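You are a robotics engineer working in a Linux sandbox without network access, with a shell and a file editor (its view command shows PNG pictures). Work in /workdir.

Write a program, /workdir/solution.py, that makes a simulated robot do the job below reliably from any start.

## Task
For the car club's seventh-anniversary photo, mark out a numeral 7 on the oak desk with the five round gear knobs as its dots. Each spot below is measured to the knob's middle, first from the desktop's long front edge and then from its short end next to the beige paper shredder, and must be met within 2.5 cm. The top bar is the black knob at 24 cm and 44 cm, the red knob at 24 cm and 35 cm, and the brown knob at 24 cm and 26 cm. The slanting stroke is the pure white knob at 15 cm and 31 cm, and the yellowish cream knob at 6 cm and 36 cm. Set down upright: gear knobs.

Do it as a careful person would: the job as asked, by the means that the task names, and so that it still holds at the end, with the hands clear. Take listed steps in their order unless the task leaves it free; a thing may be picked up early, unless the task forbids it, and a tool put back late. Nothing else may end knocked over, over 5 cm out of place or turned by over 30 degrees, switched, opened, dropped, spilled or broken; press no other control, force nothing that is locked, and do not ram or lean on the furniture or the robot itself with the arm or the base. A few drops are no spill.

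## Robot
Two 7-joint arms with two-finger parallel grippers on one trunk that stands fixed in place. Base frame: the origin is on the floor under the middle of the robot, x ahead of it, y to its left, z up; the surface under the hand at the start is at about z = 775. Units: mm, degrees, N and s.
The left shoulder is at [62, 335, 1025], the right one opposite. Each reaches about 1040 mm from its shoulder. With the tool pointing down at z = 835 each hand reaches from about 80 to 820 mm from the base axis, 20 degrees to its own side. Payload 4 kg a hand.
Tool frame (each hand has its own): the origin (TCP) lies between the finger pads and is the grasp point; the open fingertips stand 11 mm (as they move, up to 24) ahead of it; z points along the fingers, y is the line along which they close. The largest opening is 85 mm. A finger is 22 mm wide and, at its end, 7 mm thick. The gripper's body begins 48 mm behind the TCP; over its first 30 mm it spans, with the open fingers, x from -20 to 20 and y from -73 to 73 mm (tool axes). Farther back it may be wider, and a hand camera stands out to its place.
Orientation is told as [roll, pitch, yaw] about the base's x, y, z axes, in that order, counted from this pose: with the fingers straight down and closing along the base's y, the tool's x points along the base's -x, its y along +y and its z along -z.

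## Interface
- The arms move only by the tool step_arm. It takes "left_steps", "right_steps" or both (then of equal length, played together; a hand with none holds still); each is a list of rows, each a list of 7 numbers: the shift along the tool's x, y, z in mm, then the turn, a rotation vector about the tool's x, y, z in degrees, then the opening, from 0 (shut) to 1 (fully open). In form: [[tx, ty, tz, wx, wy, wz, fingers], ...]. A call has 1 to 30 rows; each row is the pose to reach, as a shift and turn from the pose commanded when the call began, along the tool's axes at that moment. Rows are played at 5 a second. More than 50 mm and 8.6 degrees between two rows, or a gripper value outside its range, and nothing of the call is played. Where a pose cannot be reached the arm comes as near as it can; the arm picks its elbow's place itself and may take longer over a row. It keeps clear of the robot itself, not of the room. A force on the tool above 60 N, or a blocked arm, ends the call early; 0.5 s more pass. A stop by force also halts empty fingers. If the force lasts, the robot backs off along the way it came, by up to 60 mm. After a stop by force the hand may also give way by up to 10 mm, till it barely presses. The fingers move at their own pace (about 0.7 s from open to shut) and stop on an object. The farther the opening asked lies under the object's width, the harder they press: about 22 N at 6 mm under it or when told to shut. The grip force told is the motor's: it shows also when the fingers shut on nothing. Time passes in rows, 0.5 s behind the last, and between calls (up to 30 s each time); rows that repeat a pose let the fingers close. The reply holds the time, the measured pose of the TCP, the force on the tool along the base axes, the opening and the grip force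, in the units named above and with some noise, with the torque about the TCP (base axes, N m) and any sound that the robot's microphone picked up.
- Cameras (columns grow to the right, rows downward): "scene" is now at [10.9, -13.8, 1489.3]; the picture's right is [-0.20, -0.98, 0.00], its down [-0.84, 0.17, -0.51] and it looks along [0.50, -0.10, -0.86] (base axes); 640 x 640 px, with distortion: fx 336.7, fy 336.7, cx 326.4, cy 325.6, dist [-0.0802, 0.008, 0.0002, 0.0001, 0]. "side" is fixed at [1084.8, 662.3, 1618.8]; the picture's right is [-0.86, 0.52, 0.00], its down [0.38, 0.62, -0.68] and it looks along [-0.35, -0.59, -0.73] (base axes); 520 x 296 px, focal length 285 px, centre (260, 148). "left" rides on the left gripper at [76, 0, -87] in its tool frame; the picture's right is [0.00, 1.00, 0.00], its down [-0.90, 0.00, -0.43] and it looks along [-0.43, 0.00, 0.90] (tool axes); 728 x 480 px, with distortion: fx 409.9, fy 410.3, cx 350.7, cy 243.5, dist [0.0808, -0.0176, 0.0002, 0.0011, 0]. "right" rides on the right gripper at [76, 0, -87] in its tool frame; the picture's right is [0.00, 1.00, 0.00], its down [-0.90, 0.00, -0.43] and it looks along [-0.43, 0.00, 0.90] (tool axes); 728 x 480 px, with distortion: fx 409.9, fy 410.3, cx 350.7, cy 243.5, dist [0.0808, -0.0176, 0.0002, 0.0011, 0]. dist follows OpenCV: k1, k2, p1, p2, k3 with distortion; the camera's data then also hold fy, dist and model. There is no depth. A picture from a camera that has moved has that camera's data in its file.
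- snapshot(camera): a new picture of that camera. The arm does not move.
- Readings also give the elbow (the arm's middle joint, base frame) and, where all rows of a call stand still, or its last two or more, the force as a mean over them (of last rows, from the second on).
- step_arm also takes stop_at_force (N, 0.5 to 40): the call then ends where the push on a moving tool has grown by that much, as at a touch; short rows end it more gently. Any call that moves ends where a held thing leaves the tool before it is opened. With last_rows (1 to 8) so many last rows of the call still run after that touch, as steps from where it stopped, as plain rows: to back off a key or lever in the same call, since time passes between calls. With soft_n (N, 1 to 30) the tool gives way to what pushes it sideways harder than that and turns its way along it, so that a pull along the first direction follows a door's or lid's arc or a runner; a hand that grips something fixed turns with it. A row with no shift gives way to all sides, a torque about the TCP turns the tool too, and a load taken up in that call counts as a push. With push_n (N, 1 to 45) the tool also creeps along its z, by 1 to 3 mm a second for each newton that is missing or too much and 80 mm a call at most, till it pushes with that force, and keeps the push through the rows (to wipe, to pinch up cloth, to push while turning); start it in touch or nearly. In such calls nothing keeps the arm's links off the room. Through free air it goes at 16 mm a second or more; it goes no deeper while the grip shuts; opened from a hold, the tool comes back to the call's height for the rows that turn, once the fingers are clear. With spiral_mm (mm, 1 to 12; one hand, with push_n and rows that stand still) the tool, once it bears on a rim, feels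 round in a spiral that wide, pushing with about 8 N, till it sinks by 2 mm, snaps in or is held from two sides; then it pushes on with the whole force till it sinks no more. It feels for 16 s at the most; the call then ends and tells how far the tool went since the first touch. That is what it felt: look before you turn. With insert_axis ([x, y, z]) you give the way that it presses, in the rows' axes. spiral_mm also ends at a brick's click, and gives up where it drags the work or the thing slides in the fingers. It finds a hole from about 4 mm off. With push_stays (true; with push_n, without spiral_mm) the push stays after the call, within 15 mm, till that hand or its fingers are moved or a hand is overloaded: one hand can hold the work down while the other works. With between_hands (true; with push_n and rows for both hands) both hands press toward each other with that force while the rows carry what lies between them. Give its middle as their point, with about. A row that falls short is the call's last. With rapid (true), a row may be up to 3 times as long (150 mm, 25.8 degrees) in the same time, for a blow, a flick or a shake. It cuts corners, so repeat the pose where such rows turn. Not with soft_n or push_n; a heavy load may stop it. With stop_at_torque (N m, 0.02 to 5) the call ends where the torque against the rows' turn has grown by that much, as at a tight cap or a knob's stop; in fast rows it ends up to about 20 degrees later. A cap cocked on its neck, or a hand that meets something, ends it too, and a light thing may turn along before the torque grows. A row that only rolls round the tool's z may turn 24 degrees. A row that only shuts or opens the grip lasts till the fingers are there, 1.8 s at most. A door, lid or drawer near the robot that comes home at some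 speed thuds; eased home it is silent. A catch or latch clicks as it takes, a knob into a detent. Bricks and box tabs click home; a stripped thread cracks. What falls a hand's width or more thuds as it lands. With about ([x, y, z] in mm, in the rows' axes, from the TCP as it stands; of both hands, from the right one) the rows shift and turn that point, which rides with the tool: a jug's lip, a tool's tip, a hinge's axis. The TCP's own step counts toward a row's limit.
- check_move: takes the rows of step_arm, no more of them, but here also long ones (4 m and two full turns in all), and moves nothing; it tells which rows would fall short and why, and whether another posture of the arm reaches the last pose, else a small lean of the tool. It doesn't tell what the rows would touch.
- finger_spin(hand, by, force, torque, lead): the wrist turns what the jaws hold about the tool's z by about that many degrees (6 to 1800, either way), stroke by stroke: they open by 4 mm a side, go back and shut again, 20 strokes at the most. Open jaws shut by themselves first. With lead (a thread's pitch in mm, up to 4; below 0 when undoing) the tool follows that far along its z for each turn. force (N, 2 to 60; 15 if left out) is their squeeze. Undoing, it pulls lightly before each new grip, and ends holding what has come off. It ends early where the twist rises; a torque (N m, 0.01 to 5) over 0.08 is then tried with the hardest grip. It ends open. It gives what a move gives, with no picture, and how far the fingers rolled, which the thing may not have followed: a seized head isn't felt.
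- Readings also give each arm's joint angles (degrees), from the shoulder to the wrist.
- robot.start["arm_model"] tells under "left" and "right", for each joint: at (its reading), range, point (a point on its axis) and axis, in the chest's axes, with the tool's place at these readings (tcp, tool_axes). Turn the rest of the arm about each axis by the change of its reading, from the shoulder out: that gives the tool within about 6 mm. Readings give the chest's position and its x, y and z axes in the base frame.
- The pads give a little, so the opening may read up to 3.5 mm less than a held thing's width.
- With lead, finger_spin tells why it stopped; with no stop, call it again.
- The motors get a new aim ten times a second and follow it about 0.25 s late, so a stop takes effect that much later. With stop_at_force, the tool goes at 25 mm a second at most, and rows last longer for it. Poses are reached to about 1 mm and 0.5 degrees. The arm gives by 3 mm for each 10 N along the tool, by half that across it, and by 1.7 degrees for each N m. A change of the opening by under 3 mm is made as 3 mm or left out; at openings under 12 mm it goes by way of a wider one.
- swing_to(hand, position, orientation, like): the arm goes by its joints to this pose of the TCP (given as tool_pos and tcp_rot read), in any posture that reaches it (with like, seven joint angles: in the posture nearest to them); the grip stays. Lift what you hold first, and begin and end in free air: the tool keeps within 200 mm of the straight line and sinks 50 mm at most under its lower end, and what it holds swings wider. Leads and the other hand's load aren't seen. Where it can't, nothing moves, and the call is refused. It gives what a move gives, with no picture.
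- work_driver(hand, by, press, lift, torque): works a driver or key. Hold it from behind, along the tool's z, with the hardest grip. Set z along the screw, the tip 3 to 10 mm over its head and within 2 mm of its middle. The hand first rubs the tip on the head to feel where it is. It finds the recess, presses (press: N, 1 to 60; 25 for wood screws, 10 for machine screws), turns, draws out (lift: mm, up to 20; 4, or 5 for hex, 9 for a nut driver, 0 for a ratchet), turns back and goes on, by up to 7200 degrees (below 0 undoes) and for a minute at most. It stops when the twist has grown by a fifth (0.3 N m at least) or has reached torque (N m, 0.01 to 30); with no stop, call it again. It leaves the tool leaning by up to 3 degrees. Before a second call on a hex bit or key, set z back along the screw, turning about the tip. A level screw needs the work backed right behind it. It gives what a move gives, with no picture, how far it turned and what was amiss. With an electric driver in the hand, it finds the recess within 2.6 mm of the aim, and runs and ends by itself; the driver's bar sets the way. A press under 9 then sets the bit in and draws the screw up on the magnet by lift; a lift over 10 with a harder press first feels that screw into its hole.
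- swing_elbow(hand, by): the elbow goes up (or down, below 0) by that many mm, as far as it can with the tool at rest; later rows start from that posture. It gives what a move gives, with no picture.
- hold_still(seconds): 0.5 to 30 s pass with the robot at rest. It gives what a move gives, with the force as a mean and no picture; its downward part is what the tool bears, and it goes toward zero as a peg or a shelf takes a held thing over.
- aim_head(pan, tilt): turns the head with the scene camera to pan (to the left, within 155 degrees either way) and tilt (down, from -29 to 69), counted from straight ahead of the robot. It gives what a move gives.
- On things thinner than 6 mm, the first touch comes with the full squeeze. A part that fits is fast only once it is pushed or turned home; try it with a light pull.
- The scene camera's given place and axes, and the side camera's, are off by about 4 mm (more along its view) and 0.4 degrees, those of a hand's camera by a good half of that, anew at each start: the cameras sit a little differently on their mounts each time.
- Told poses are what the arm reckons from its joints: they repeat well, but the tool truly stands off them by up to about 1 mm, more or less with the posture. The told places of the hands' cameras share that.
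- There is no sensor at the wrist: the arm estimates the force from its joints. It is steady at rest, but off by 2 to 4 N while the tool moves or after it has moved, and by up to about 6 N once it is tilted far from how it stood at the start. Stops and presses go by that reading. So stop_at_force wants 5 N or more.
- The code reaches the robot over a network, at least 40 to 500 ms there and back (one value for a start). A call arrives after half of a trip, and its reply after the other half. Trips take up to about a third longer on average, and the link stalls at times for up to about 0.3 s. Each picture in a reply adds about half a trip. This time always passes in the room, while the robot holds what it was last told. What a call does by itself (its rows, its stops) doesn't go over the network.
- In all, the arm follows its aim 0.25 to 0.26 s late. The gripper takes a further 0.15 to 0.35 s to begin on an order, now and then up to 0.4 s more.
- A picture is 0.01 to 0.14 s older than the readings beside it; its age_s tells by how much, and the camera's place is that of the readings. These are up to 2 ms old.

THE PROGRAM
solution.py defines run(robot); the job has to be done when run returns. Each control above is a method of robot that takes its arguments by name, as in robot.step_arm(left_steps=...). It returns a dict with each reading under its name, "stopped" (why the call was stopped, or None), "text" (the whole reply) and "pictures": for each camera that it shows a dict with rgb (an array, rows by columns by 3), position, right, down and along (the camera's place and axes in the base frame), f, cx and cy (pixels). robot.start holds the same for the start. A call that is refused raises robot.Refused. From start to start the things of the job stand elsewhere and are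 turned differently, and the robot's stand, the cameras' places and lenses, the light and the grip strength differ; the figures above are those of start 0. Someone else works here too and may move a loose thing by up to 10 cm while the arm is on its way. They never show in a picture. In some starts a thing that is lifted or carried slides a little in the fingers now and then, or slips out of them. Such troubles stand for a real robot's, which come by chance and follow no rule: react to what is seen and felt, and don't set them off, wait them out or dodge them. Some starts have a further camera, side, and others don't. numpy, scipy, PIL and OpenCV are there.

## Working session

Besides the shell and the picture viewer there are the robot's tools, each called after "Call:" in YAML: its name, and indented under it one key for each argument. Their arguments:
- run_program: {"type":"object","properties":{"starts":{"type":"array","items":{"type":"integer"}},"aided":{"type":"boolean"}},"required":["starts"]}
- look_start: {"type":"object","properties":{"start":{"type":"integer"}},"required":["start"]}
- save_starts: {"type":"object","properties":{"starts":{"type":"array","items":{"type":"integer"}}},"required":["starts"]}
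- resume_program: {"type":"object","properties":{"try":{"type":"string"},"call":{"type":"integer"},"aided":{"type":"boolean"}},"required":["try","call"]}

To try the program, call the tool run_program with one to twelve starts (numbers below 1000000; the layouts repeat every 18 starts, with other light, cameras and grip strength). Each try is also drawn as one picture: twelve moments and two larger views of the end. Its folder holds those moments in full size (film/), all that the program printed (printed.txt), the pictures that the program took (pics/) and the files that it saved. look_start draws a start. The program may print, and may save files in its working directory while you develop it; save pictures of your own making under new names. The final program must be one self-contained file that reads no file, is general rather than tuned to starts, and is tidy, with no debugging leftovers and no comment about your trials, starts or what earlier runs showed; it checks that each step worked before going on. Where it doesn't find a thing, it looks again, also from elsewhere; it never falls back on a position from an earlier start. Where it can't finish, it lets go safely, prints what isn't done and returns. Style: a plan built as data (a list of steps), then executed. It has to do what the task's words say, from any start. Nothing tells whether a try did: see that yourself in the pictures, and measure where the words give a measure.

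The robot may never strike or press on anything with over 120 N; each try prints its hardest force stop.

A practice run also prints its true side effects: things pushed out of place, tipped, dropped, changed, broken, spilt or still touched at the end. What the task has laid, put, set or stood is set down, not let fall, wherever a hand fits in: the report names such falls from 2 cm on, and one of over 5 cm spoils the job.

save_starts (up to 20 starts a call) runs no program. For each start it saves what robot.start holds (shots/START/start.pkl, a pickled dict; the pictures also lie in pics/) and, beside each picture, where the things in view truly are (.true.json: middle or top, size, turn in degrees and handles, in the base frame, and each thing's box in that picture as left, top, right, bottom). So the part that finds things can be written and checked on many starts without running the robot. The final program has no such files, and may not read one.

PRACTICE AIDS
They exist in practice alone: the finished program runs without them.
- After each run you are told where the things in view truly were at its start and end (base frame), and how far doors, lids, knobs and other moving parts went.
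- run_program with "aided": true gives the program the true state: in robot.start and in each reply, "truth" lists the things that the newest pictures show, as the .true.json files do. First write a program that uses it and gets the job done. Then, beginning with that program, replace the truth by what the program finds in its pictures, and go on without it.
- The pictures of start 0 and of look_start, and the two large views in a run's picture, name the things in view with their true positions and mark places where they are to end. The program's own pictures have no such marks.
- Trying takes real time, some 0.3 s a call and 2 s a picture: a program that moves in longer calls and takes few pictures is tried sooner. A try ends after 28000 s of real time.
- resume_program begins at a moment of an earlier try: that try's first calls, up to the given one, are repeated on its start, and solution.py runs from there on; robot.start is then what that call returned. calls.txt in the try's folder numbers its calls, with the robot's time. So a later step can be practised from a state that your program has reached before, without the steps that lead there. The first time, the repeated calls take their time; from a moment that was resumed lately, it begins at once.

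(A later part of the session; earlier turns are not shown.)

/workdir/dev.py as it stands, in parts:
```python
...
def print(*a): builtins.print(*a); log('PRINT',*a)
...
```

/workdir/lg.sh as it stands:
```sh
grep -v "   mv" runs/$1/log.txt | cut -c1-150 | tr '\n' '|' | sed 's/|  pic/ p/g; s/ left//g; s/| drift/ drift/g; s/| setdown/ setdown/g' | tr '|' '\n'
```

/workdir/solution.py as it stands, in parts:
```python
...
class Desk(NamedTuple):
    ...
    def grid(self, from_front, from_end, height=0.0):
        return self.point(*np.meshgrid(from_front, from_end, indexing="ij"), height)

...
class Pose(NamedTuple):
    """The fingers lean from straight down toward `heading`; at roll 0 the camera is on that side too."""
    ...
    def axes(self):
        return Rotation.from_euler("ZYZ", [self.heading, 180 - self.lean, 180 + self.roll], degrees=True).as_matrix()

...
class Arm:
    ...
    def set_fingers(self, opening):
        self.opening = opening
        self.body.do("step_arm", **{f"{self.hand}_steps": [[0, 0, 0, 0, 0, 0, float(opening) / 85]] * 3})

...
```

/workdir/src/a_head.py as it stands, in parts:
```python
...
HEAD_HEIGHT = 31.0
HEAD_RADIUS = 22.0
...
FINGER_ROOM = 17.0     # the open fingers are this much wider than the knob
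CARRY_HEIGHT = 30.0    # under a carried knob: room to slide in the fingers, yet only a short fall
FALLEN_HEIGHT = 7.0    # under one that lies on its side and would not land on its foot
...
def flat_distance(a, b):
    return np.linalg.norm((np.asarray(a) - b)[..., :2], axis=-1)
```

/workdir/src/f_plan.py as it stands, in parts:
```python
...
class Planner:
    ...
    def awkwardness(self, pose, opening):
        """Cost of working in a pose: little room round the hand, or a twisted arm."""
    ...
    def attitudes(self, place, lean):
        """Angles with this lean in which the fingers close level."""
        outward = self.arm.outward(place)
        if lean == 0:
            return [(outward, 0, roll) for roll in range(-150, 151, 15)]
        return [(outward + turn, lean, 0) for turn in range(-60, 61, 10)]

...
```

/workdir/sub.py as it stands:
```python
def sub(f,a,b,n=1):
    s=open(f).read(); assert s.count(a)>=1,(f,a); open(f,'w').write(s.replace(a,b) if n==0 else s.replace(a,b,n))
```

```bash
cd /workdir && sed -n 421,760p solution.py
```

```text
    roll: float = 0.0

    @property
    def axes(self):
        return Rotation.from_euler("ZYZ", [self.heading, 180 - self.lean, 180 + self.roll], degrees=True).as_matrix()

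    @property
    def angles(self):
        return np.array(self[1:], float)

    def shifted(self, shift):
        return self._replace(position=self.position + shift)

    def toward(self, other, share):
        return Pose(*(a + (b - a) * share for a, b in zip(self, other)))


class Body:
    """The robot's controls, with its latest readings."""

    def __init__(self, robot):
        self.robot = robot
        self.reading = robot.start
        chest, chest_axes = np.array(robot.start["chest position"]), np.array(robot.start["chest axes"])
        self.shoulders = {hand: chest + np.array(model["point"][1]) @ chest_axes
                          for hand, model in robot.start["arm_model"].items()}

    def do(self, control, **arguments):
        """Work a control; gives why it was stopped, or None."""
        try:
            reply = getattr(self.robot, control)(**arguments)
        except self.robot.Refused as refusal:
            raise Trouble(f"{control} was refused: {refusal}") from refusal
        self.reading = {**self.reading, **reply}
        return reply["stopped"]

    def view(self, camera):
        self.do("snapshot", camera=camera)
        arms = [arm_spheres(self.reading, hand, shoulder) for hand, shoulder in self.shoulders.items()]
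        return View(self.reading["pictures"][camera], np.vstack(arms))


class Arm:
    def __init__(self, body, hand):
        self.body, self.hand = body, hand
        self.shoulder = body.shoulders[hand]
        self.opening = 85.0
        position, axes = tool_frame(body.reading, hand)
        heading = self.outward(position)
        wrist = body.reading[f"{hand}_joint angles"][6]
        self.pose = Pose(position, heading, 0.0, wrist + wrap(heading - bearing(axes[:, 0]) - wrist))

    def outward(self, point):
        return bearing(point - self.shoulder)

    def reaches(self, pose):
        return np.linalg.norm(pose.position - HAND_LENGTH * pose.axes[:, 2] - self.shoulder) <= WRIST_REACH

    @property
    def squeeze(self):
        return self.body.reading[f"{self.hand}_grasp_force"]

    def holds(self):
        """Whether the fingers press on something. If they have closed in further, they get time to settle."""
        if self.squeeze > 1 and self.body.reading[f"{self.hand}_gripper_width"] < self.opening + 5:
            self.body.do("hold_still", seconds=0.5)
        return self.squeeze > 1

    def move(self, *waypoints, speed=180.0, guard=None):
        """Go through the poses; with a guard, only until a touch of that force. Gives why it stopped, or None."""
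        poses, last = [], self.pose
        for waypoint in waypoints:
            count = int(max(5 * np.linalg.norm(waypoint.position - last.position) / speed,
                            np.abs(waypoint.angles - last.angles).sum() / 7)) + 1
            poses += [last.toward(waypoint, (index + 1) / count) for index in range(count)]
            last = waypoint
        poses.append(last)
        options = {"stop_at_force": guard} if guard else {}
        while poses:
            position, axes = tool_frame(self.body.reading, self.hand)
            rows = [np.r_[(pose.position - position) @ axes,
                          Rotation.from_matrix(axes.T @ pose.axes).as_rotvec(degrees=True)] for pose in poses[:30]]
            lead = int(max(np.linalg.norm(rows[0][:3]) / 48, np.linalg.norm(rows[0][3:]) / 8.4))
            rows = ([rows[0] * (index + 1) / (lead + 1) for index in range(lead)] + rows)[:30]
            steps = [[*map(float, row), float(self.opening) / 85] for row in rows]
            stopped = self.body.do("step_arm", **{f"{self.hand}_steps": steps}, **options)
            played, poses = [self.pose, *poses[:30 - lead]], poses[30 - lead:]
            self.pose = min(played, key=self.miss) if stopped else played[-1]
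            missed = self.miss(self.pose)
            self.pose = self.pose._replace(position=tool_frame(self.body.reading, self.hand)[0])
            if stopped or missed > 15:
                return stopped or "the pose was out of reach"
        return None

    def miss(self, pose):
        """How far the hand is from a pose, in mm plus degrees."""
        position, axes = tool_frame(self.body.reading, self.hand)
        turn = Rotation.from_matrix(axes.T @ pose.axes).magnitude()
        return np.linalg.norm(pose.position - position) + np.degrees(turn)

    def travel(self, pose, opening=85.0):
        """Take the empty hand to a pose in free air, keeping above the knobs."""
        safe = DESK_Z + (140 if abs(pose.roll - self.pose.roll) > 20 else 105)
        rise, sink = (max(safe - each.position[2], 0) * UP for each in (self.pose, pose))
        if rise[2] > 5:
            self.move(self.pose.shifted(rise), speed=90)
        self.opening = opening
        stopped = self.move(pose.shifted(sink), pose)
        if stopped:
            raise Trouble(f"the {self.hand} arm did not get there: {stopped}")

    def set_fingers(self, opening):
        self.opening = opening
        self.body.do("step_arm", **{f"{self.hand}_steps": [[0, 0, 0, 0, 0, 0, float(opening) / 85]] * 3})

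    def viewpoint(self, target, distance):
        """A pose whose camera looks at the target from this far, as steeply as the arm's reach allows."""
        for lean in range(25, 70, 3):
            pose = Pose(target, self.outward(target), lean)
            pose = pose.shifted(pose.axes @ -(np.array([76, 0, -87]) + distance * np.array([-0.43, 0, 0.9])))
            if self.reaches(pose):
                return pose
        raise Trouble("the place is too far away to look at")

    @property
    def twisted(self):
        """Whether the elbow has swung far aside or the wrist has turned over."""
        joints = self.body.reading[f"{self.hand}_joint angles"]
        return max(abs(joints[2]), abs(joints[4])) > 55

    def untwist(self):
        """In free air: keep the hand's pose and bring the arm back to its easy posture."""
        position, orientation = (list(self.body.reading[f"{self.hand}_{name}"]) for name in ("tool_pos", "tcp_rot"))
        self.body.do("swing_elbow", hand=self.hand, by=300)
        if self.twisted:
            self.body.do("swing_to", hand=self.hand, position=position, orientation=orientation, like=EASY_POSTURE)

    def rest(self, ahead, aside, roll):
        """Hold the hand high and to its own side, out of the head camera's way."""
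        position = self.shoulder + (ahead, aside * np.sign(self.shoulder[1]), 55)
        self.travel(Pose(position, self.outward(position), 0.0, roll))


# ---------------------------------------------------------------- choosing grips and ways

class Transfer(NamedTuple):
    grip: Pose
    put: Pose
    width: float  # of the knob between the fingers

    @property
    def opening(self):
        return self.width + FINGER_ROOM


class Planner:
    """Works out how to move one knob among the others."""

    def __init__(self, arm, desk, knob, others):
        self.arm, self.desk, self.knob = arm, desk, knob
        self.obstacles = np.vstack([np.empty((0, 4)), *(other.spheres() for other in others)])

    def clearance(self, spheres):
        """Least gap between these spheres and the other knobs."""
        distances = np.linalg.norm(spheres[:, None, :3] - self.obstacles[:, :3], axis=-1)
        return (distances - spheres[:, 3:] - self.obstacles[:, 3]).min(initial=100.0)

    def awkwardness(self, pose, opening):
        """Cost of working in a pose: little room round the hand, or a twisted arm."""
        if not (self.arm.reaches(pose) and self.arm.reaches(pose.shifted(80 * UP))):
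            return np.inf
        hand = placed_hand(pose.position, pose.axes, opening)
        beyond = (self.desk.measure(hand[:, :3])[0] + hand[:, 3]).max() - BARE_DEPTH
        twist = abs(wrap(pose.heading - self.arm.outward(pose.position))) + abs(pose.roll) / 3
        return max(12 - self.clearance(hand), 0) ** 2 + max(beyond, 0) / 2 + twist / 5

    def grip_at(self, heading, lean, roll):
        """The grip on the knob's head with these angles, and the knob's width in it."""
        pose = Pose(self.knob.head, heading, lean, roll)
        _, closing, pointing = pose.axes.T
        slant = np.degrees(np.arccos(np.clip(closing @ self.knob.axis, -1, 1)))
        behind, ahead = resting_height([slant, 180 - slant])
        pose = pose.shifted(closing * (ahead - behind) / 2 - 3 * pointing)
        return pose.shifted(max(DESK_Z + 33 - lean / 9 - pose.position[2], 0) * UP), float(ahead + behind)

    def carried(self, grip, pose):
        """The knob as it is when the hand, having gripped it, comes to a pose."""
        turn = pose.axes @ grip.axes.T
        return Knob(pose.position + turn @ (self.knob.head - grip.position), turn @ self.knob.axis)

    def put_at(self, grip, place, heading, lean, roll):
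        """The pose with these angles in which the gripped knob rests on the desk at a place."""
        pose = Pose(np.array([*place[:2], DESK_Z]), heading, lean, roll)
        knob = self.carried(grip, pose)
        return pose.shifted(pose.position - knob.head + resting_height(knob.tilt) * UP)

    def attitudes(self, place, lean):
        """Angles with this lean in which the fingers close level."""
        outward = self.arm.outward(place)
        if lean == 0:
            return [(outward, 0, roll) for roll in range(-150, 151, 15)]
        return [(outward + turn, lean, 0) for turn in range(-60, 61, 10)]

    def shift(self, place):
        """Take the knob to a place with its tilt unchanged. A fallen one is turned foot inward."""
        options = []
        for lean in (0, *range(15, 61, 5)):
            puts = [(self.awkwardness(Pose(place, *angles), 61), angles) for angles in self.attitudes(place, lean)]
            for angles in self.attitudes(self.knob.head, lean):
                grip, width = self.grip_at(*angles)
                cost = self.awkwardness(grip, width + FINGER_ROOM) + lean / 3 + 80 * abs(grip.axes[:, 1] @ self.knob.axis)
                for put_cost, (heading, _, roll) in puts:
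                    top = bearing(self.knob.axis) + (heading - roll) - (grip.heading - grip.roll)
                    askew = 0 if self.knob.upright else abs(wrap(top - self.arm.outward(place)))
                    options.append((cost + put_cost + max(askew - 120, 0) / 2, grip, width, (heading, lean, roll)))
        cost, grip, width, angles = min(options, key=lambda option: option[0])
        if not np.isfinite(cost):
            raise Trouble("it is out of reach")
        return Transfer(grip, self.put_at(grip, place, *angles), width)

    def stand_up(self):
        """The next move toward standing a fallen knob on its foot.

        Gripped from straight above and turned foot inward, it tips onto another
        flat as the hand leans outward. Where it lies badly for that, it first
        goes to an open place.
        """
        head, tilt = self.knob.head, self.knob.tilt
        outward = self.arm.outward(head)
        lean = max(tilt - flat for flat in (0, *FALLEN_TILTS) if tilt - flat < 70)
        grip, width = self.grip_at(outward, 0, wrap(outward - bearing(self.knob.axis)))
        move = Transfer(grip, self.put_at(grip, head, outward, lean, 0), width)
        if abs(grip.roll) < 150 and max(self.awkwardness(pose, move.opening) for pose in (grip, move.put)) < 40:
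            return move
        return self.shift(self.open_place())

    def open_place(self, keep_free=None):
        """A place in easy reach, away from the edges, with room for a flat hand before it."""
        def cost(place):
            lane = np.linspace(place, place - 170 * direction(self.arm.outward(place)), 6)
            room = self.clearance(np.column_stack([lane, np.full(6, 75)]))
            taken = keep_free is not None and flat_distance(place, keep_free) < 100
            return (10 * max(15 - room, 0) + 1000 * taken + flat_distance(place, self.knob.head) / 5
                    + 2 * max(flat_distance(place, self.arm.shoulder) - 670, 0) - self.desk.measure(place)[0] / 2)

        return min(self.desk.grid(np.arange(90, 211, 20), np.arange(100, 800, 20), HEAD_HEIGHT).reshape(-1, 3), key=cost)

    def route(self, start, goal):
        """Points of a smooth way over the bare desk, round the other knobs and away from the edges."""
        cell = 8
        rows, columns = np.arange(0, DESK_DEPTH, cell), np.arange(0, DESK_LENGTH, cell)
        places = self.desk.grid(rows, columns).reshape(-1, 3)
        from_front, from_end = self.desk.measure(places)
        room = (flat_distance(places[:, None], self.obstacles[:, :3]) - self.obstacles[:, 3]).min(1, initial=100.0)
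        toll = (1 + (np.maximum(75 - room, 0) / 18) ** 4 + (np.maximum(from_front - BARE_DEPTH + 45, 0) / 5) ** 2
                + (np.maximum(130 - np.minimum(from_front, from_end), 0) / 50) ** 2)
        index = np.arange(len(places)).reshape(len(rows), len(columns))
        pairs = [(index[1:], index[:-1]), (index[:, 1:], index[:, :-1]),
                 (index[1:, 1:], index[:-1, :-1]), (index[1:, :-1], index[:-1, 1:])]
        a, b = (np.concatenate([pair[side].ravel() for pair in pairs]) for side in (0, 1))
        graph = sparse.csr_matrix(((toll[a] + toll[b]) * flat_distance(places[a], places[b]), (a, b)), (len(places),) * 2)
        first, last = (flat_distance(places, point).argmin() for point in (start, goal))
        _, onward = dijkstra(graph, directed=False, indices=last, return_predecessors=True)
        chain = [first]
        while chain[-1] != last:
            chain.append(onward[chain[-1]])
        points = np.vstack([start, places[chain[1:-1]], goal])[:, :2]
        for _ in range(8):
            points[1:-1] = (points[:-2] + 2 * points[1:-1] + points[2:]) / 4
        shares = np.linspace(0, len(points) - 1, max(len(points) * 4 // 5, 8))
        return np.column_stack([np.interp(shares, np.arange(len(points)), values) for values in points.T])

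    def carrying_poses(self, move):
        """Poses from above the grip to above the put: first along the route, then tipping, if any.

        They are raised further only where the way is too tight.
        """
        grip, put = move.grip, move.put
        points = self.route(self.knob.head, self.carried(grip, put).head)
        untipped = put._replace(lean=grip.lean)
        stations = list(zip(points, np.linspace(grip.angles, untipped.angles, len(points))))
        if put.lean != grip.lean:
            stations += [(points[-1], angles) for angles in np.linspace(untipped.angles, put.angles, 12)[1:]]
        height = CARRY_HEIGHT if self.knob.upright else FALLEN_HEIGHT
        poses = [self.put_at(grip, point, *angles).shifted(height * UP) for point, angles in stations]
        rises = []
        for pose in poses:
            load = np.vstack([placed_hand(pose.position, pose.axes, move.width), self.carried(grip, pose).spheres()])
            rises.append(next((rise for rise in range(0, 60, 5) if self.clearance(load + (0, 0, rise, 0)) > 3), 60))
        return [pose.shifted(rise * UP) for pose, rise in zip(poses, ndimage.maximum_filter1d(rises, 3))]


# ---------------------------------------------------------------- the job

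class Job:
    def __init__(self, robot):
        self.body = Body(robot)
        self.arm = Arm(self.body, "left")
        self.desk = None
        self.knobs = {}    # colour: Knob, as last seen
        self.done = set()  # colours last seen upright on their spots

    # Steps of the plan

    def clear_view(self):
        idle = Arm(self.body, "right")
        idle.rest(240, 255, idle.pose.roll)
        self.withdraw()

    def find_desk(self):
        """Find the corner roughly with the head camera, then measure its two edges from above."""
        for pan, tilt in ((0, 52), (-25, 58), (20, 45)):
            self.withdraw()
            self.body.do("aim_head", pan=pan, tilt=tilt)
            rough, score = rough_desk(self.body.view("scene"))
            if score < 0.25:
                continue
            views = [self.view_of(rough.point(*place), 350) for place in ((50, 300), (70, 50))]
            desk, score = exact_desk(views, rough)
            if score > 0.3:
                self.desk = desk
                return
        raise Trouble("the desk's corner was not found")

    def survey(self):
        """Find the knobs with the head camera, then measure their places with the hand's."""
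        self.overlook()
        measured = set()
        for colour in list(self.knobs):
            if colour not in measured:
                measured |= self.glance(self.knobs[colour].head, 300)
        for knob in self.knobs.values():
            knob.disturbed = False

    def place(self, colour):
        """Work on a knob until a look from above shows it upright on its spot."""
        spot, trouble = self.spot(colour), "it did not stay on its spot"
        self.done.discard(colour)
        for _ in range(14):
            knob = self.inspect(colour)
```

```bash
cd /workdir && sed -n '761,$p' solution.py
```

```text
            if knob.upright and flat_distance(knob.head, spot) < ON_SPOT:
                self.done.add(colour)
                return
            blocker = next((other for other, each in self.knobs.items()
                            if other != colour and flat_distance(each.head, spot) < 66), None)
            try:
                if not knob.upright:
                    planner = self.planner(colour)
                    self.transfer(planner, planner.stand_up())
                elif blocker:
                    self.move_aside(blocker, spot)
                else:
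                    planner = self.planner(colour)
                    self.transfer(planner, planner.shift(spot))
            except Trouble as error:
                trouble = str(error)
                print(f"{colour} knob: {trouble}; looking again")
                self.let_go()
        raise Trouble(trouble)

    def review(self):
        """Check the whole figure from above, and again with the hands clear; mend what is off."""
        middle = np.mean([self.spot(colour) for colour in SPOTS], axis=0)
        for _ in range(3):
            seen = self.glance(middle, 330)
            doubtful = [colour for colour in SPOTS if colour not in seen & self.done or not self.on_spot(colour)]
            if not doubtful:
                self.overlook()
                doubtful = [colour for colour in SPOTS if not self.on_spot(colour)]
            if not doubtful:
                return
            for colour in doubtful:
                self.attempt("place", colour)

    # Looking

    def spot(self, colour):
        return self.desk.point(*SPOTS[colour], HEAD_HEIGHT)

    def on_spot(self, colour):
        return colour in self.knobs and flat_distance(self.knobs[colour].head, self.spot(colour)) < ON_SPOT

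    def withdraw(self):
        self.arm.rest(370, 65, 0.0)
        if self.arm.twisted:
            with suppress(Trouble):
                self.arm.untwist()

    def view_of(self, target, distance):
        pose = self.arm.viewpoint(target, distance)
        with suppress(Trouble):
            self.arm.travel(pose)
        if self.arm.twisted or self.arm.miss(pose) > 15:
            self.withdraw()
            self.arm.travel(pose)
        return self.body.view(self.arm.hand)

    def remember(self, colour, head):
        knob = self.knobs.setdefault(colour, Knob(head, disturbed=True))
        knob.disturbed |= bool(flat_distance(knob.head, head) > ON_SPOT)
        knob.head = head

    def overlook(self):
        """Look over the desk with the head camera; gives all its sightings.

        It places things only roughly, but it tells cream from white, which the
        hand's camera overexposes.
        """
        self.withdraw()
        sightings = find_knobs(self.body.view("scene"), self.desk)
        named = self.name([each for each in sightings if each.score > GOOD_MATCH], by_tint=True)
        for colour, sighting in named.items():
            if colour not in self.knobs or flat_distance(sighting.head, self.knobs[colour].head) > 45:
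                self.remember(colour, sighting.head)
        return sightings

    def name(self, sightings, by_tint=False):
        """Give each colour its best sighting. Pale ones go by tint, or else by where they were last."""
        named = {each.kind: each for each in reversed(sightings) if each.kind != "pale" and each.score > FAIR_MATCH}
        pale = [each for each in sightings if each.kind == "pale" and each.score > GOOD_MATCH][:2]
        known = [colour for colour in ("white", "cream") if colour in self.knobs]
        if len(pale) == 2 and (by_tint or not known):
            named["white"], named["cream"] = sorted(pale, key=lambda each: each.yellowness)
        elif pale:
            def cost(colour, each):
                if colour in known:
                    return np.sqrt(flat_distance(each.head, self.knobs[colour].head))
                return 11 + (each.yellowness - 0.05) * (1 if colour == "white" else -1)

            order = min((("white", "cream"), ("cream", "white")), key=lambda order: sum(map(cost, order, pale)))
            named.update(zip(order, pale))
        return named

    def take_in(self, view, wanted=None):
        """Note the knobs in a picture of the hand's camera; gives their colours."""
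        sightings = find_knobs(view, self.desk)
        weak = [index for index, each in enumerate(sightings) if each.kind == KINDS.get(wanted) and each.score < 0.8]
        for index in weak[:3]:
            fallen, score = fit_knob([view], sightings[index].head)
            if score > sightings[index].score:
                sightings[index] = sightings[index]._replace(head=fallen.head, score=score)
        named = self.name(sorted(sightings, key=lambda each: -each.score))
        for colour, sighting in named.items():
            self.remember(colour, sighting.head)
        return set(named)

    def glance(self, target, distance, wanted=None):
        """Look at a place, if the hand gets there; gives the colours seen."""
        try:
            return self.take_in(self.view_of(target, distance), wanted)
        except Trouble:
            return set()

    def search_places(self, colour):
        """Where to look for a lost knob: round its last place, where the head camera suggests, all along the desk."""
        if colour in self.knobs:
            yield self.knobs[colour].head
        yield from [each.head for each in self.overlook() if each.kind == KINDS[colour]][:3]
        yield from self.desk.grid((190, 70), np.arange(100, 1001, 225), HEAD_HEIGHT).reshape(-1, 3)

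    def search(self, colour):
        for place in self.search_places(colour):
            from_front, from_end = self.desk.measure(place)
            if colour in self.glance(self.desk.point(min(from_front, BARE_DEPTH - 50), from_end), 360, colour):
                return
        self.knobs.pop(colour, None)
        raise Trouble(f"the {colour} knob is not to be seen on the desk")

    def inspect(self, colour):
        """Measure a knob's place and tilt from close by; from three sides if it may have toppled."""
        for nudge in ((0, 0, 0), (0, 0, 0), (-45, 0, 0), (0, 45, 0), (0, -45, 0)):
            if colour in self.knobs:
                knob = self.knobs[colour]
                aim = knob.head
                views = [self.view_of(aim + nudge, 205)]
                if colour in self.take_in(views[0], colour):
                    if flat_distance(knob.head, aim) > 30:
                        continue
                    fitted, score = fit_knob(views, knob.head)
                    if knob.disturbed or not fitted.upright:
                        fitted, score = fit_knob(views + self.side_views(knob.head), fitted.head)
                    if score > 0.35:
                        self.knobs[colour] = fitted
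                        return fitted
                    continue
            self.search(colour)
        raise Trouble(f"no clear view of the {colour} knob")

    def side_views(self, target):
        centre, views = self.arm.viewpoint(target, 215), []
        for side in (-110, 110):
            pose = centre.shifted(side * centre.axes[:, 1] - 45 * direction(centre.heading))
            too_deep = max(self.desk.measure(pose.position)[0] - (BARE_DEPTH - 50), 0)
            self.arm.travel(pose.shifted(too_deep * direction(self.desk.heading + 90)))
            views.append(self.body.view(self.arm.hand))
        return views

    # Handling

    def planner(self, colour):
        others = [knob for other, knob in self.knobs.items() if other != colour]
        return Planner(self.arm, self.desk, self.knobs[colour], others)

    def move_aside(self, colour, spot):
        """Clear another knob's spot."""
        if flat_distance(self.inspect(colour).head, spot) < 66:
            self.done.discard(colour)
            planner = self.planner(colour)
            self.transfer(planner, planner.shift(planner.open_place(keep_free=spot)))

    def transfer(self, planner, move):
        """Grip the knob, carry it low over the desk, set it down and lift the hand away."""
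        arm, knob = self.arm, planner.knob
        way = planner.carrying_poses(move)
        result = planner.carried(move.grip, move.put)
        arm.travel(move.grip.shifted(HOVER * UP), move.opening)
        if arm.move(move.grip.shifted(self.drift(knob)), speed=25, guard=10):
            raise Trouble("the fingers met something on the way down")
        knob.disturbed = True
        arm.set_fingers(GRIP_OPENING)
        if arm.squeeze < 8:
            arm.set_fingers(move.opening)
            raise Trouble("the fingers got no firm hold")
        stopped = arm.move(*way, speed=75)
        knob.head = np.array([*arm.pose.position[:2], knob.head[2]])
        if not arm.holds():
            raise Trouble("it slipped out of the fingers")
        if stopped:
            raise Trouble(stopped)
        self.set_down(move.put.position[2])
        knob.head, knob.axis, knob.disturbed = result.head, result.axis, not (knob.upright and arm.holds())
        arm.set_fingers(move.opening)

    def drift(self, knob):
        """A last look from just above: the small shift from where the knob was measured."""
        offsets = flat_offsets(9, 0.5)
        scores, _ = match_outlines(self.body.view(self.arm.hand), knob.head + offsets, knob.axis, (1, 2.5, 5), 48)
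        if scores.max() < 0.35 or np.abs(offsets[scores.argmax()]).max() > 8:
            raise Trouble("it is no longer where it was seen")
        return offsets[scores.argmax()]

    def set_down(self, level):
        """Lower the held knob until it stands on the desk, which is expected with the TCP at this level.

        A touch higher up means that it has slid in the fingers, and counts once it is felt twice.
        """
        arm, touch = self.arm, np.inf
        for _ in range(5):
            stopped = arm.move(arm.pose.shifted((level - 3 - arm.pose.position[2]) * UP), speed=15, guard=6)
            earlier, touch = touch, arm.pose.position[2]
            if not stopped or not arm.holds() or touch < level + 3 or abs(touch - earlier) < 2:
                return
            arm.move(arm.pose.shifted(3 * UP))

    def let_go(self):
        """Set down whatever is held, and raise the hand clear of the knobs."""
        if self.arm.holds():
            self.set_down(DESK_Z + HEAD_HEIGHT)
            self.arm.set_fingers(2 * HEAD_RADIUS + FINGER_ROOM)
        self.arm.move(self.arm.pose.shifted(max(DESK_Z + 105 - self.arm.pose.position[2], 0) * UP), speed=90)

    # Running the plan

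    def attempt(self, step, *arguments):
        """Do a step; tells whether it worked."""
        try:
            getattr(self, step)(*arguments)
            return True
        except Trouble as trouble:
            print(f"{' '.join((step, *arguments))} failed: {trouble}")
            return False


def run(robot):
    job = Job(robot)
    for step, *arguments in PLAN:
        if not job.attempt(step, *arguments) and step != "place":
            break
    job.attempt("let_go")
    job.attempt("withdraw")
    left_over = [colour for colour in SPOTS if colour not in job.done]
    if left_over:
        print("Not done: these knobs are not standing on their spots:", ", ".join(left_over))
    else:
        print("Done: all five knobs stand on their spots.")
```

```bash
cd /workdir && cat > /tmp/fix.py <<'EOF'
from sub import sub
f='src/f_plan.py'
sub(f,"""        options = []
        for lean in (0, *range(15, 61, 5)):
            puts = [(self.awkwardness(Pose(place, *angles), 61), angles) for angles in self.attitudes(place, lean)]
""","""        options = []
        for lean in (0, *range(15, 61, 5)):
            puts = [(self.awkwardness(Pose(place, *angles), LOOSE_OPENING), angles)
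                    for angles in self.attitudes(place, lean)]
""")
sub(f,"""                cost = self.awkwardness(grip, width + FINGER_ROOM) + lean / 3 + 80 * abs(grip.axes[:, 1] @ self.knob.axis)
""","""                slant = abs(grip.axes[:, 1] @ self.knob.axis)
                cost = self.awkwardness(grip, width + FINGER_ROOM) + lean / 3 + 80 * slant
""")
sub(f,"""        return min(self.desk.grid(np.arange(90, 211, 20), np.arange(100, 800, 20), HEAD_HEIGHT).reshape(-1, 3), key=cost)
""","""        places = self.desk.grid(np.arange(90, 211, 20), np.arange(100, 800, 20), HEAD_HEIGHT)
        return min(places.reshape(-1, 3), key=cost)
""")
sub(f,"""        graph = sparse.csr_matrix(((toll[a] + toll[b]) * flat_distance(places[a], places[b]), (a, b)), (len(places),) * 2)
""","""        costs = (toll[a] + toll[b]) * flat_distance(places[a], places[b])
        graph = sparse.csr_matrix((costs, (a, b)), (len(places),) * 2)
""")
sub('src/a_head.py',"""CARRY_HEIGHT = 30.0""","""LOOSE_OPENING = 2 * HEAD_RADIUS + FINGER_ROOM
CARRY_HEIGHT = 30.0""")
sub('src/g_job.py',"self.arm.set_fingers(2 * HEAD_RADIUS + FINGER_ROOM)","self.arm.set_fingers(LOOSE_OPENING)")
EOF
PYTHONPATH=/workdir python /tmp/fix.py && sh build.sh && awk 'length>120{print FILENAME": "FNR": "length}' solution.py; python - <<'EOF'
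import ast,re
src=open('/workdir/solution.py').read()
t=ast.parse(src)
names=[n.name for n in ast.walk(t) if isinstance(n,(ast.FunctionDef,ast.ClassDef))]
names+=[x.id for n in t.body if isinstance(n,ast.Assign) for x in n.targets]
names+=[a.asname or a.name for n in t.body if isinstance(n,(ast.Import,ast.ImportFrom)) for a in n.names]
for n in names:
    if len(re.findall(r'\b'+n+r'\b',src))<2: print('unused',n)
print([w for w in ('truth','open(','pickle','log') if w in src])
EOF
cat build.sh; md5sum solution.py; sh lg.sh 015_start207 | head -80
```

```text
unused run
['log']
cat src/[a-g]_*.py > per.py
cat per.py "$@" > solution.py
python3 -c "import solution"
7e4cd656b65193157b340784f9a4b499  solution.py
  pic 0 scene p 1 p 2
DESK [ 254.5 -173.2  775. ] 45.0 p 3 scene p 4 p 5 p 6
INSPECT black [172. 576.] tilt 0 foot -163 err [-0.7, 4.8, 0.0] tilt 0
TRANSFER [171. 576.] [-17.  25.   0.] -> [239. 440.] [-28.  25.   0.] w 44 z 809.0 809.0 p 7 drift [0. 1. 0.] err [-0.7, 5.8, 0.0] tilt 0 setdown 0.2 20.9 p 8 p 9 p 10
INSPECT black [240. 442.] tilt 0 foot -152 err [0.0, 4.5, 0.0] tilt 0 p 11
INSPECT red [102. 574.] tilt 0 foot -166 err [0.9, 3.5, 0.0] tilt 0
TRANSFER [101. 574.] [-14.  25.   0.] -> [239. 350.] [-35.  25.   0.] w 44 z 809.0 809.0 p 12 drift [-1.  1.  0.] err [-0.1, 4.5, 0.0] tilt 0
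PRINT red knob: it slipped out of the fingers; looking again p 13 p 14 p 15 p 16
INSPECT red [150. 378.] tilt 68 foot 17 err [2.3, 3.6, 0.6] tilt 68
TRANSFER [150. 378.] [-31.   0. -15.] -> [150. 380.] [-31.   0. -60.] w 44 z 808.0 808.0 p 17 drift [0. 0. 0.] err [2.3, 3.6, 0.6] tilt 68 setdown 0.1 20.6 p 18 p 19 p 20
INSPECT red [155. 381.] tilt 68 foot 69 err [2.3, 3.3, 0.6] tilt 68
TRANSFER [155. 381.] [-31.   0. 111.] -> [145. 378.] [-31.  68.   0.] w 44 z 808.0 810.0 p 21 drift [ 1. -5.  0.] err [3.3, -1.7, 0.6] tilt 68 setdown 1.0 20.6 p 22 p 23 p 24
INSPECT red [157. 382.] tilt 0 foot -149 err [2.9, 4.0, 0.0] tilt 0
TRANSFER [156. 382.] [-31.  25.   0.] -> [239. 350.] [-35.  25.   0.] w 44 z 809.0 809.0 p 25 drift [-2.   0.5  0. ] err [0.9, 4.5, 0.0] tilt 0 setdown 0.1 20.0 p 26
INSPECT red [242. 354.] tilt 0 foot -145 err [3.0, 4.3, 0.0] tilt 0 p 27
INSPECT brown [170. 674.] tilt 0 foot -169 err [-1.5, 5.0, 0.0] tilt 0
TRANSFER [169. 673.] [-11.  25.   0.] -> [239. 260.] [-42.  25.   0.] w 44 z 809.0 809.0 p 28 drift [0.5 1.  0. ] err [-1.0, 6.0, 0.0] tilt 0 setdown 0.3 20.4 p 29
INSPECT brown [242. 261.] tilt 0 foot -138 err [1.1, 2.4, 0.0] tilt 0 p 30
INSPECT white [ 99. 683.] tilt 0 foot -173 err [0.6, 5.5, 0.0] tilt 0
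TRANSFER [ 99. 682.] [-7. 15.  0.] -> [149. 310.] [-37.  15.   0.] w 44 z 809.0 809.0 p 31 drift [-0.5  0.   0. ] err [0.1, 5.5, 0.0] tilt 0
PRINT white knob: it slipped out of the fingers; looking again p 32 p 33 p 34
INSPECT white [112. 671.] tilt 0 foot -172 err [1.1, 5.4, 0.0] tilt 0
TRANSFER [111. 671.] [-8. 15.  0.] -> [149. 310.] [-37.  15.   0.] w 44 z 809.0 809.0 p 35 drift [-0.5 -0.5  0. ] err [0.6, 4.9, 0.0] tilt 0
PRINT white knob: it slipped out of the fingers; looking again p 36 p 37 p 38
INSPECT white [129. 525.] tilt 68 foot 63 err [1.4, 3.9, 0.6] tilt 68
TRANSFER [129. 524.] [41. 15.  0.] -> [110. 499.] [40. 15.  0.] w 44 z 806.0 806.0 p 39 drift [-3.  -0.5  0. ] err [-1.6, 3.4, 0.6] tilt 68 setdown 0.2 20.6 p 40 p 41 p 42
INSPECT white [110. 503.] tilt 68 foot 62 err [1.3, 4.1, 0.6] tilt 68
TRANSFER [110. 503.] [-20.   0. 118.] -> [101. 498.] [-20.  68.   0.] w 44 z 808.0 810.0 p 43 drift [ 1.5 -5.5  0. ] err [2.8, -1.4, 0.6] tilt 68 setdown 4.0 20.6 p 44 p 45 p 46
INSPECT white [117. 504.] tilt 0 foot -160 err [2.1, 4.3, 0.0] tilt 0
TRANSFER [117. 504.] [-20.   0.   0.] -> [150. 310.] [-37.   0.   0.] w 44 z 809.0 809.0 p 47 drift [0. 0. 0.] err [2.1, 4.3, 0.0] tilt 0 setdown -0.2 19.9 p 48
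INSPECT white [150. 314.] tilt 0 foot -143 err [3.8, 3.7, 0.0] tilt 0 p 49
INSPECT cream [ 96. 100.] tilt 0 foot -124 err [3.8, 1.9, 0.0] tilt 0
TRANSFER [ 96. 100.] [-56.   0.   0.] -> [ 60. 360.] [-31.   0.   0.] w 44 z 809.0 809.0 p 50 drift [-0.5  0.   0. ] err [3.3, 1.9, 0.0] tilt 0 setdown -0.3 20.3 p 51
INSPECT cream [ 58. 363.] tilt 0 foot -149 err [2.5, 3.4, 0.0] tilt 0 p 52 p 53 scene
PRINT Done: all five knobs stand on their spots.
```

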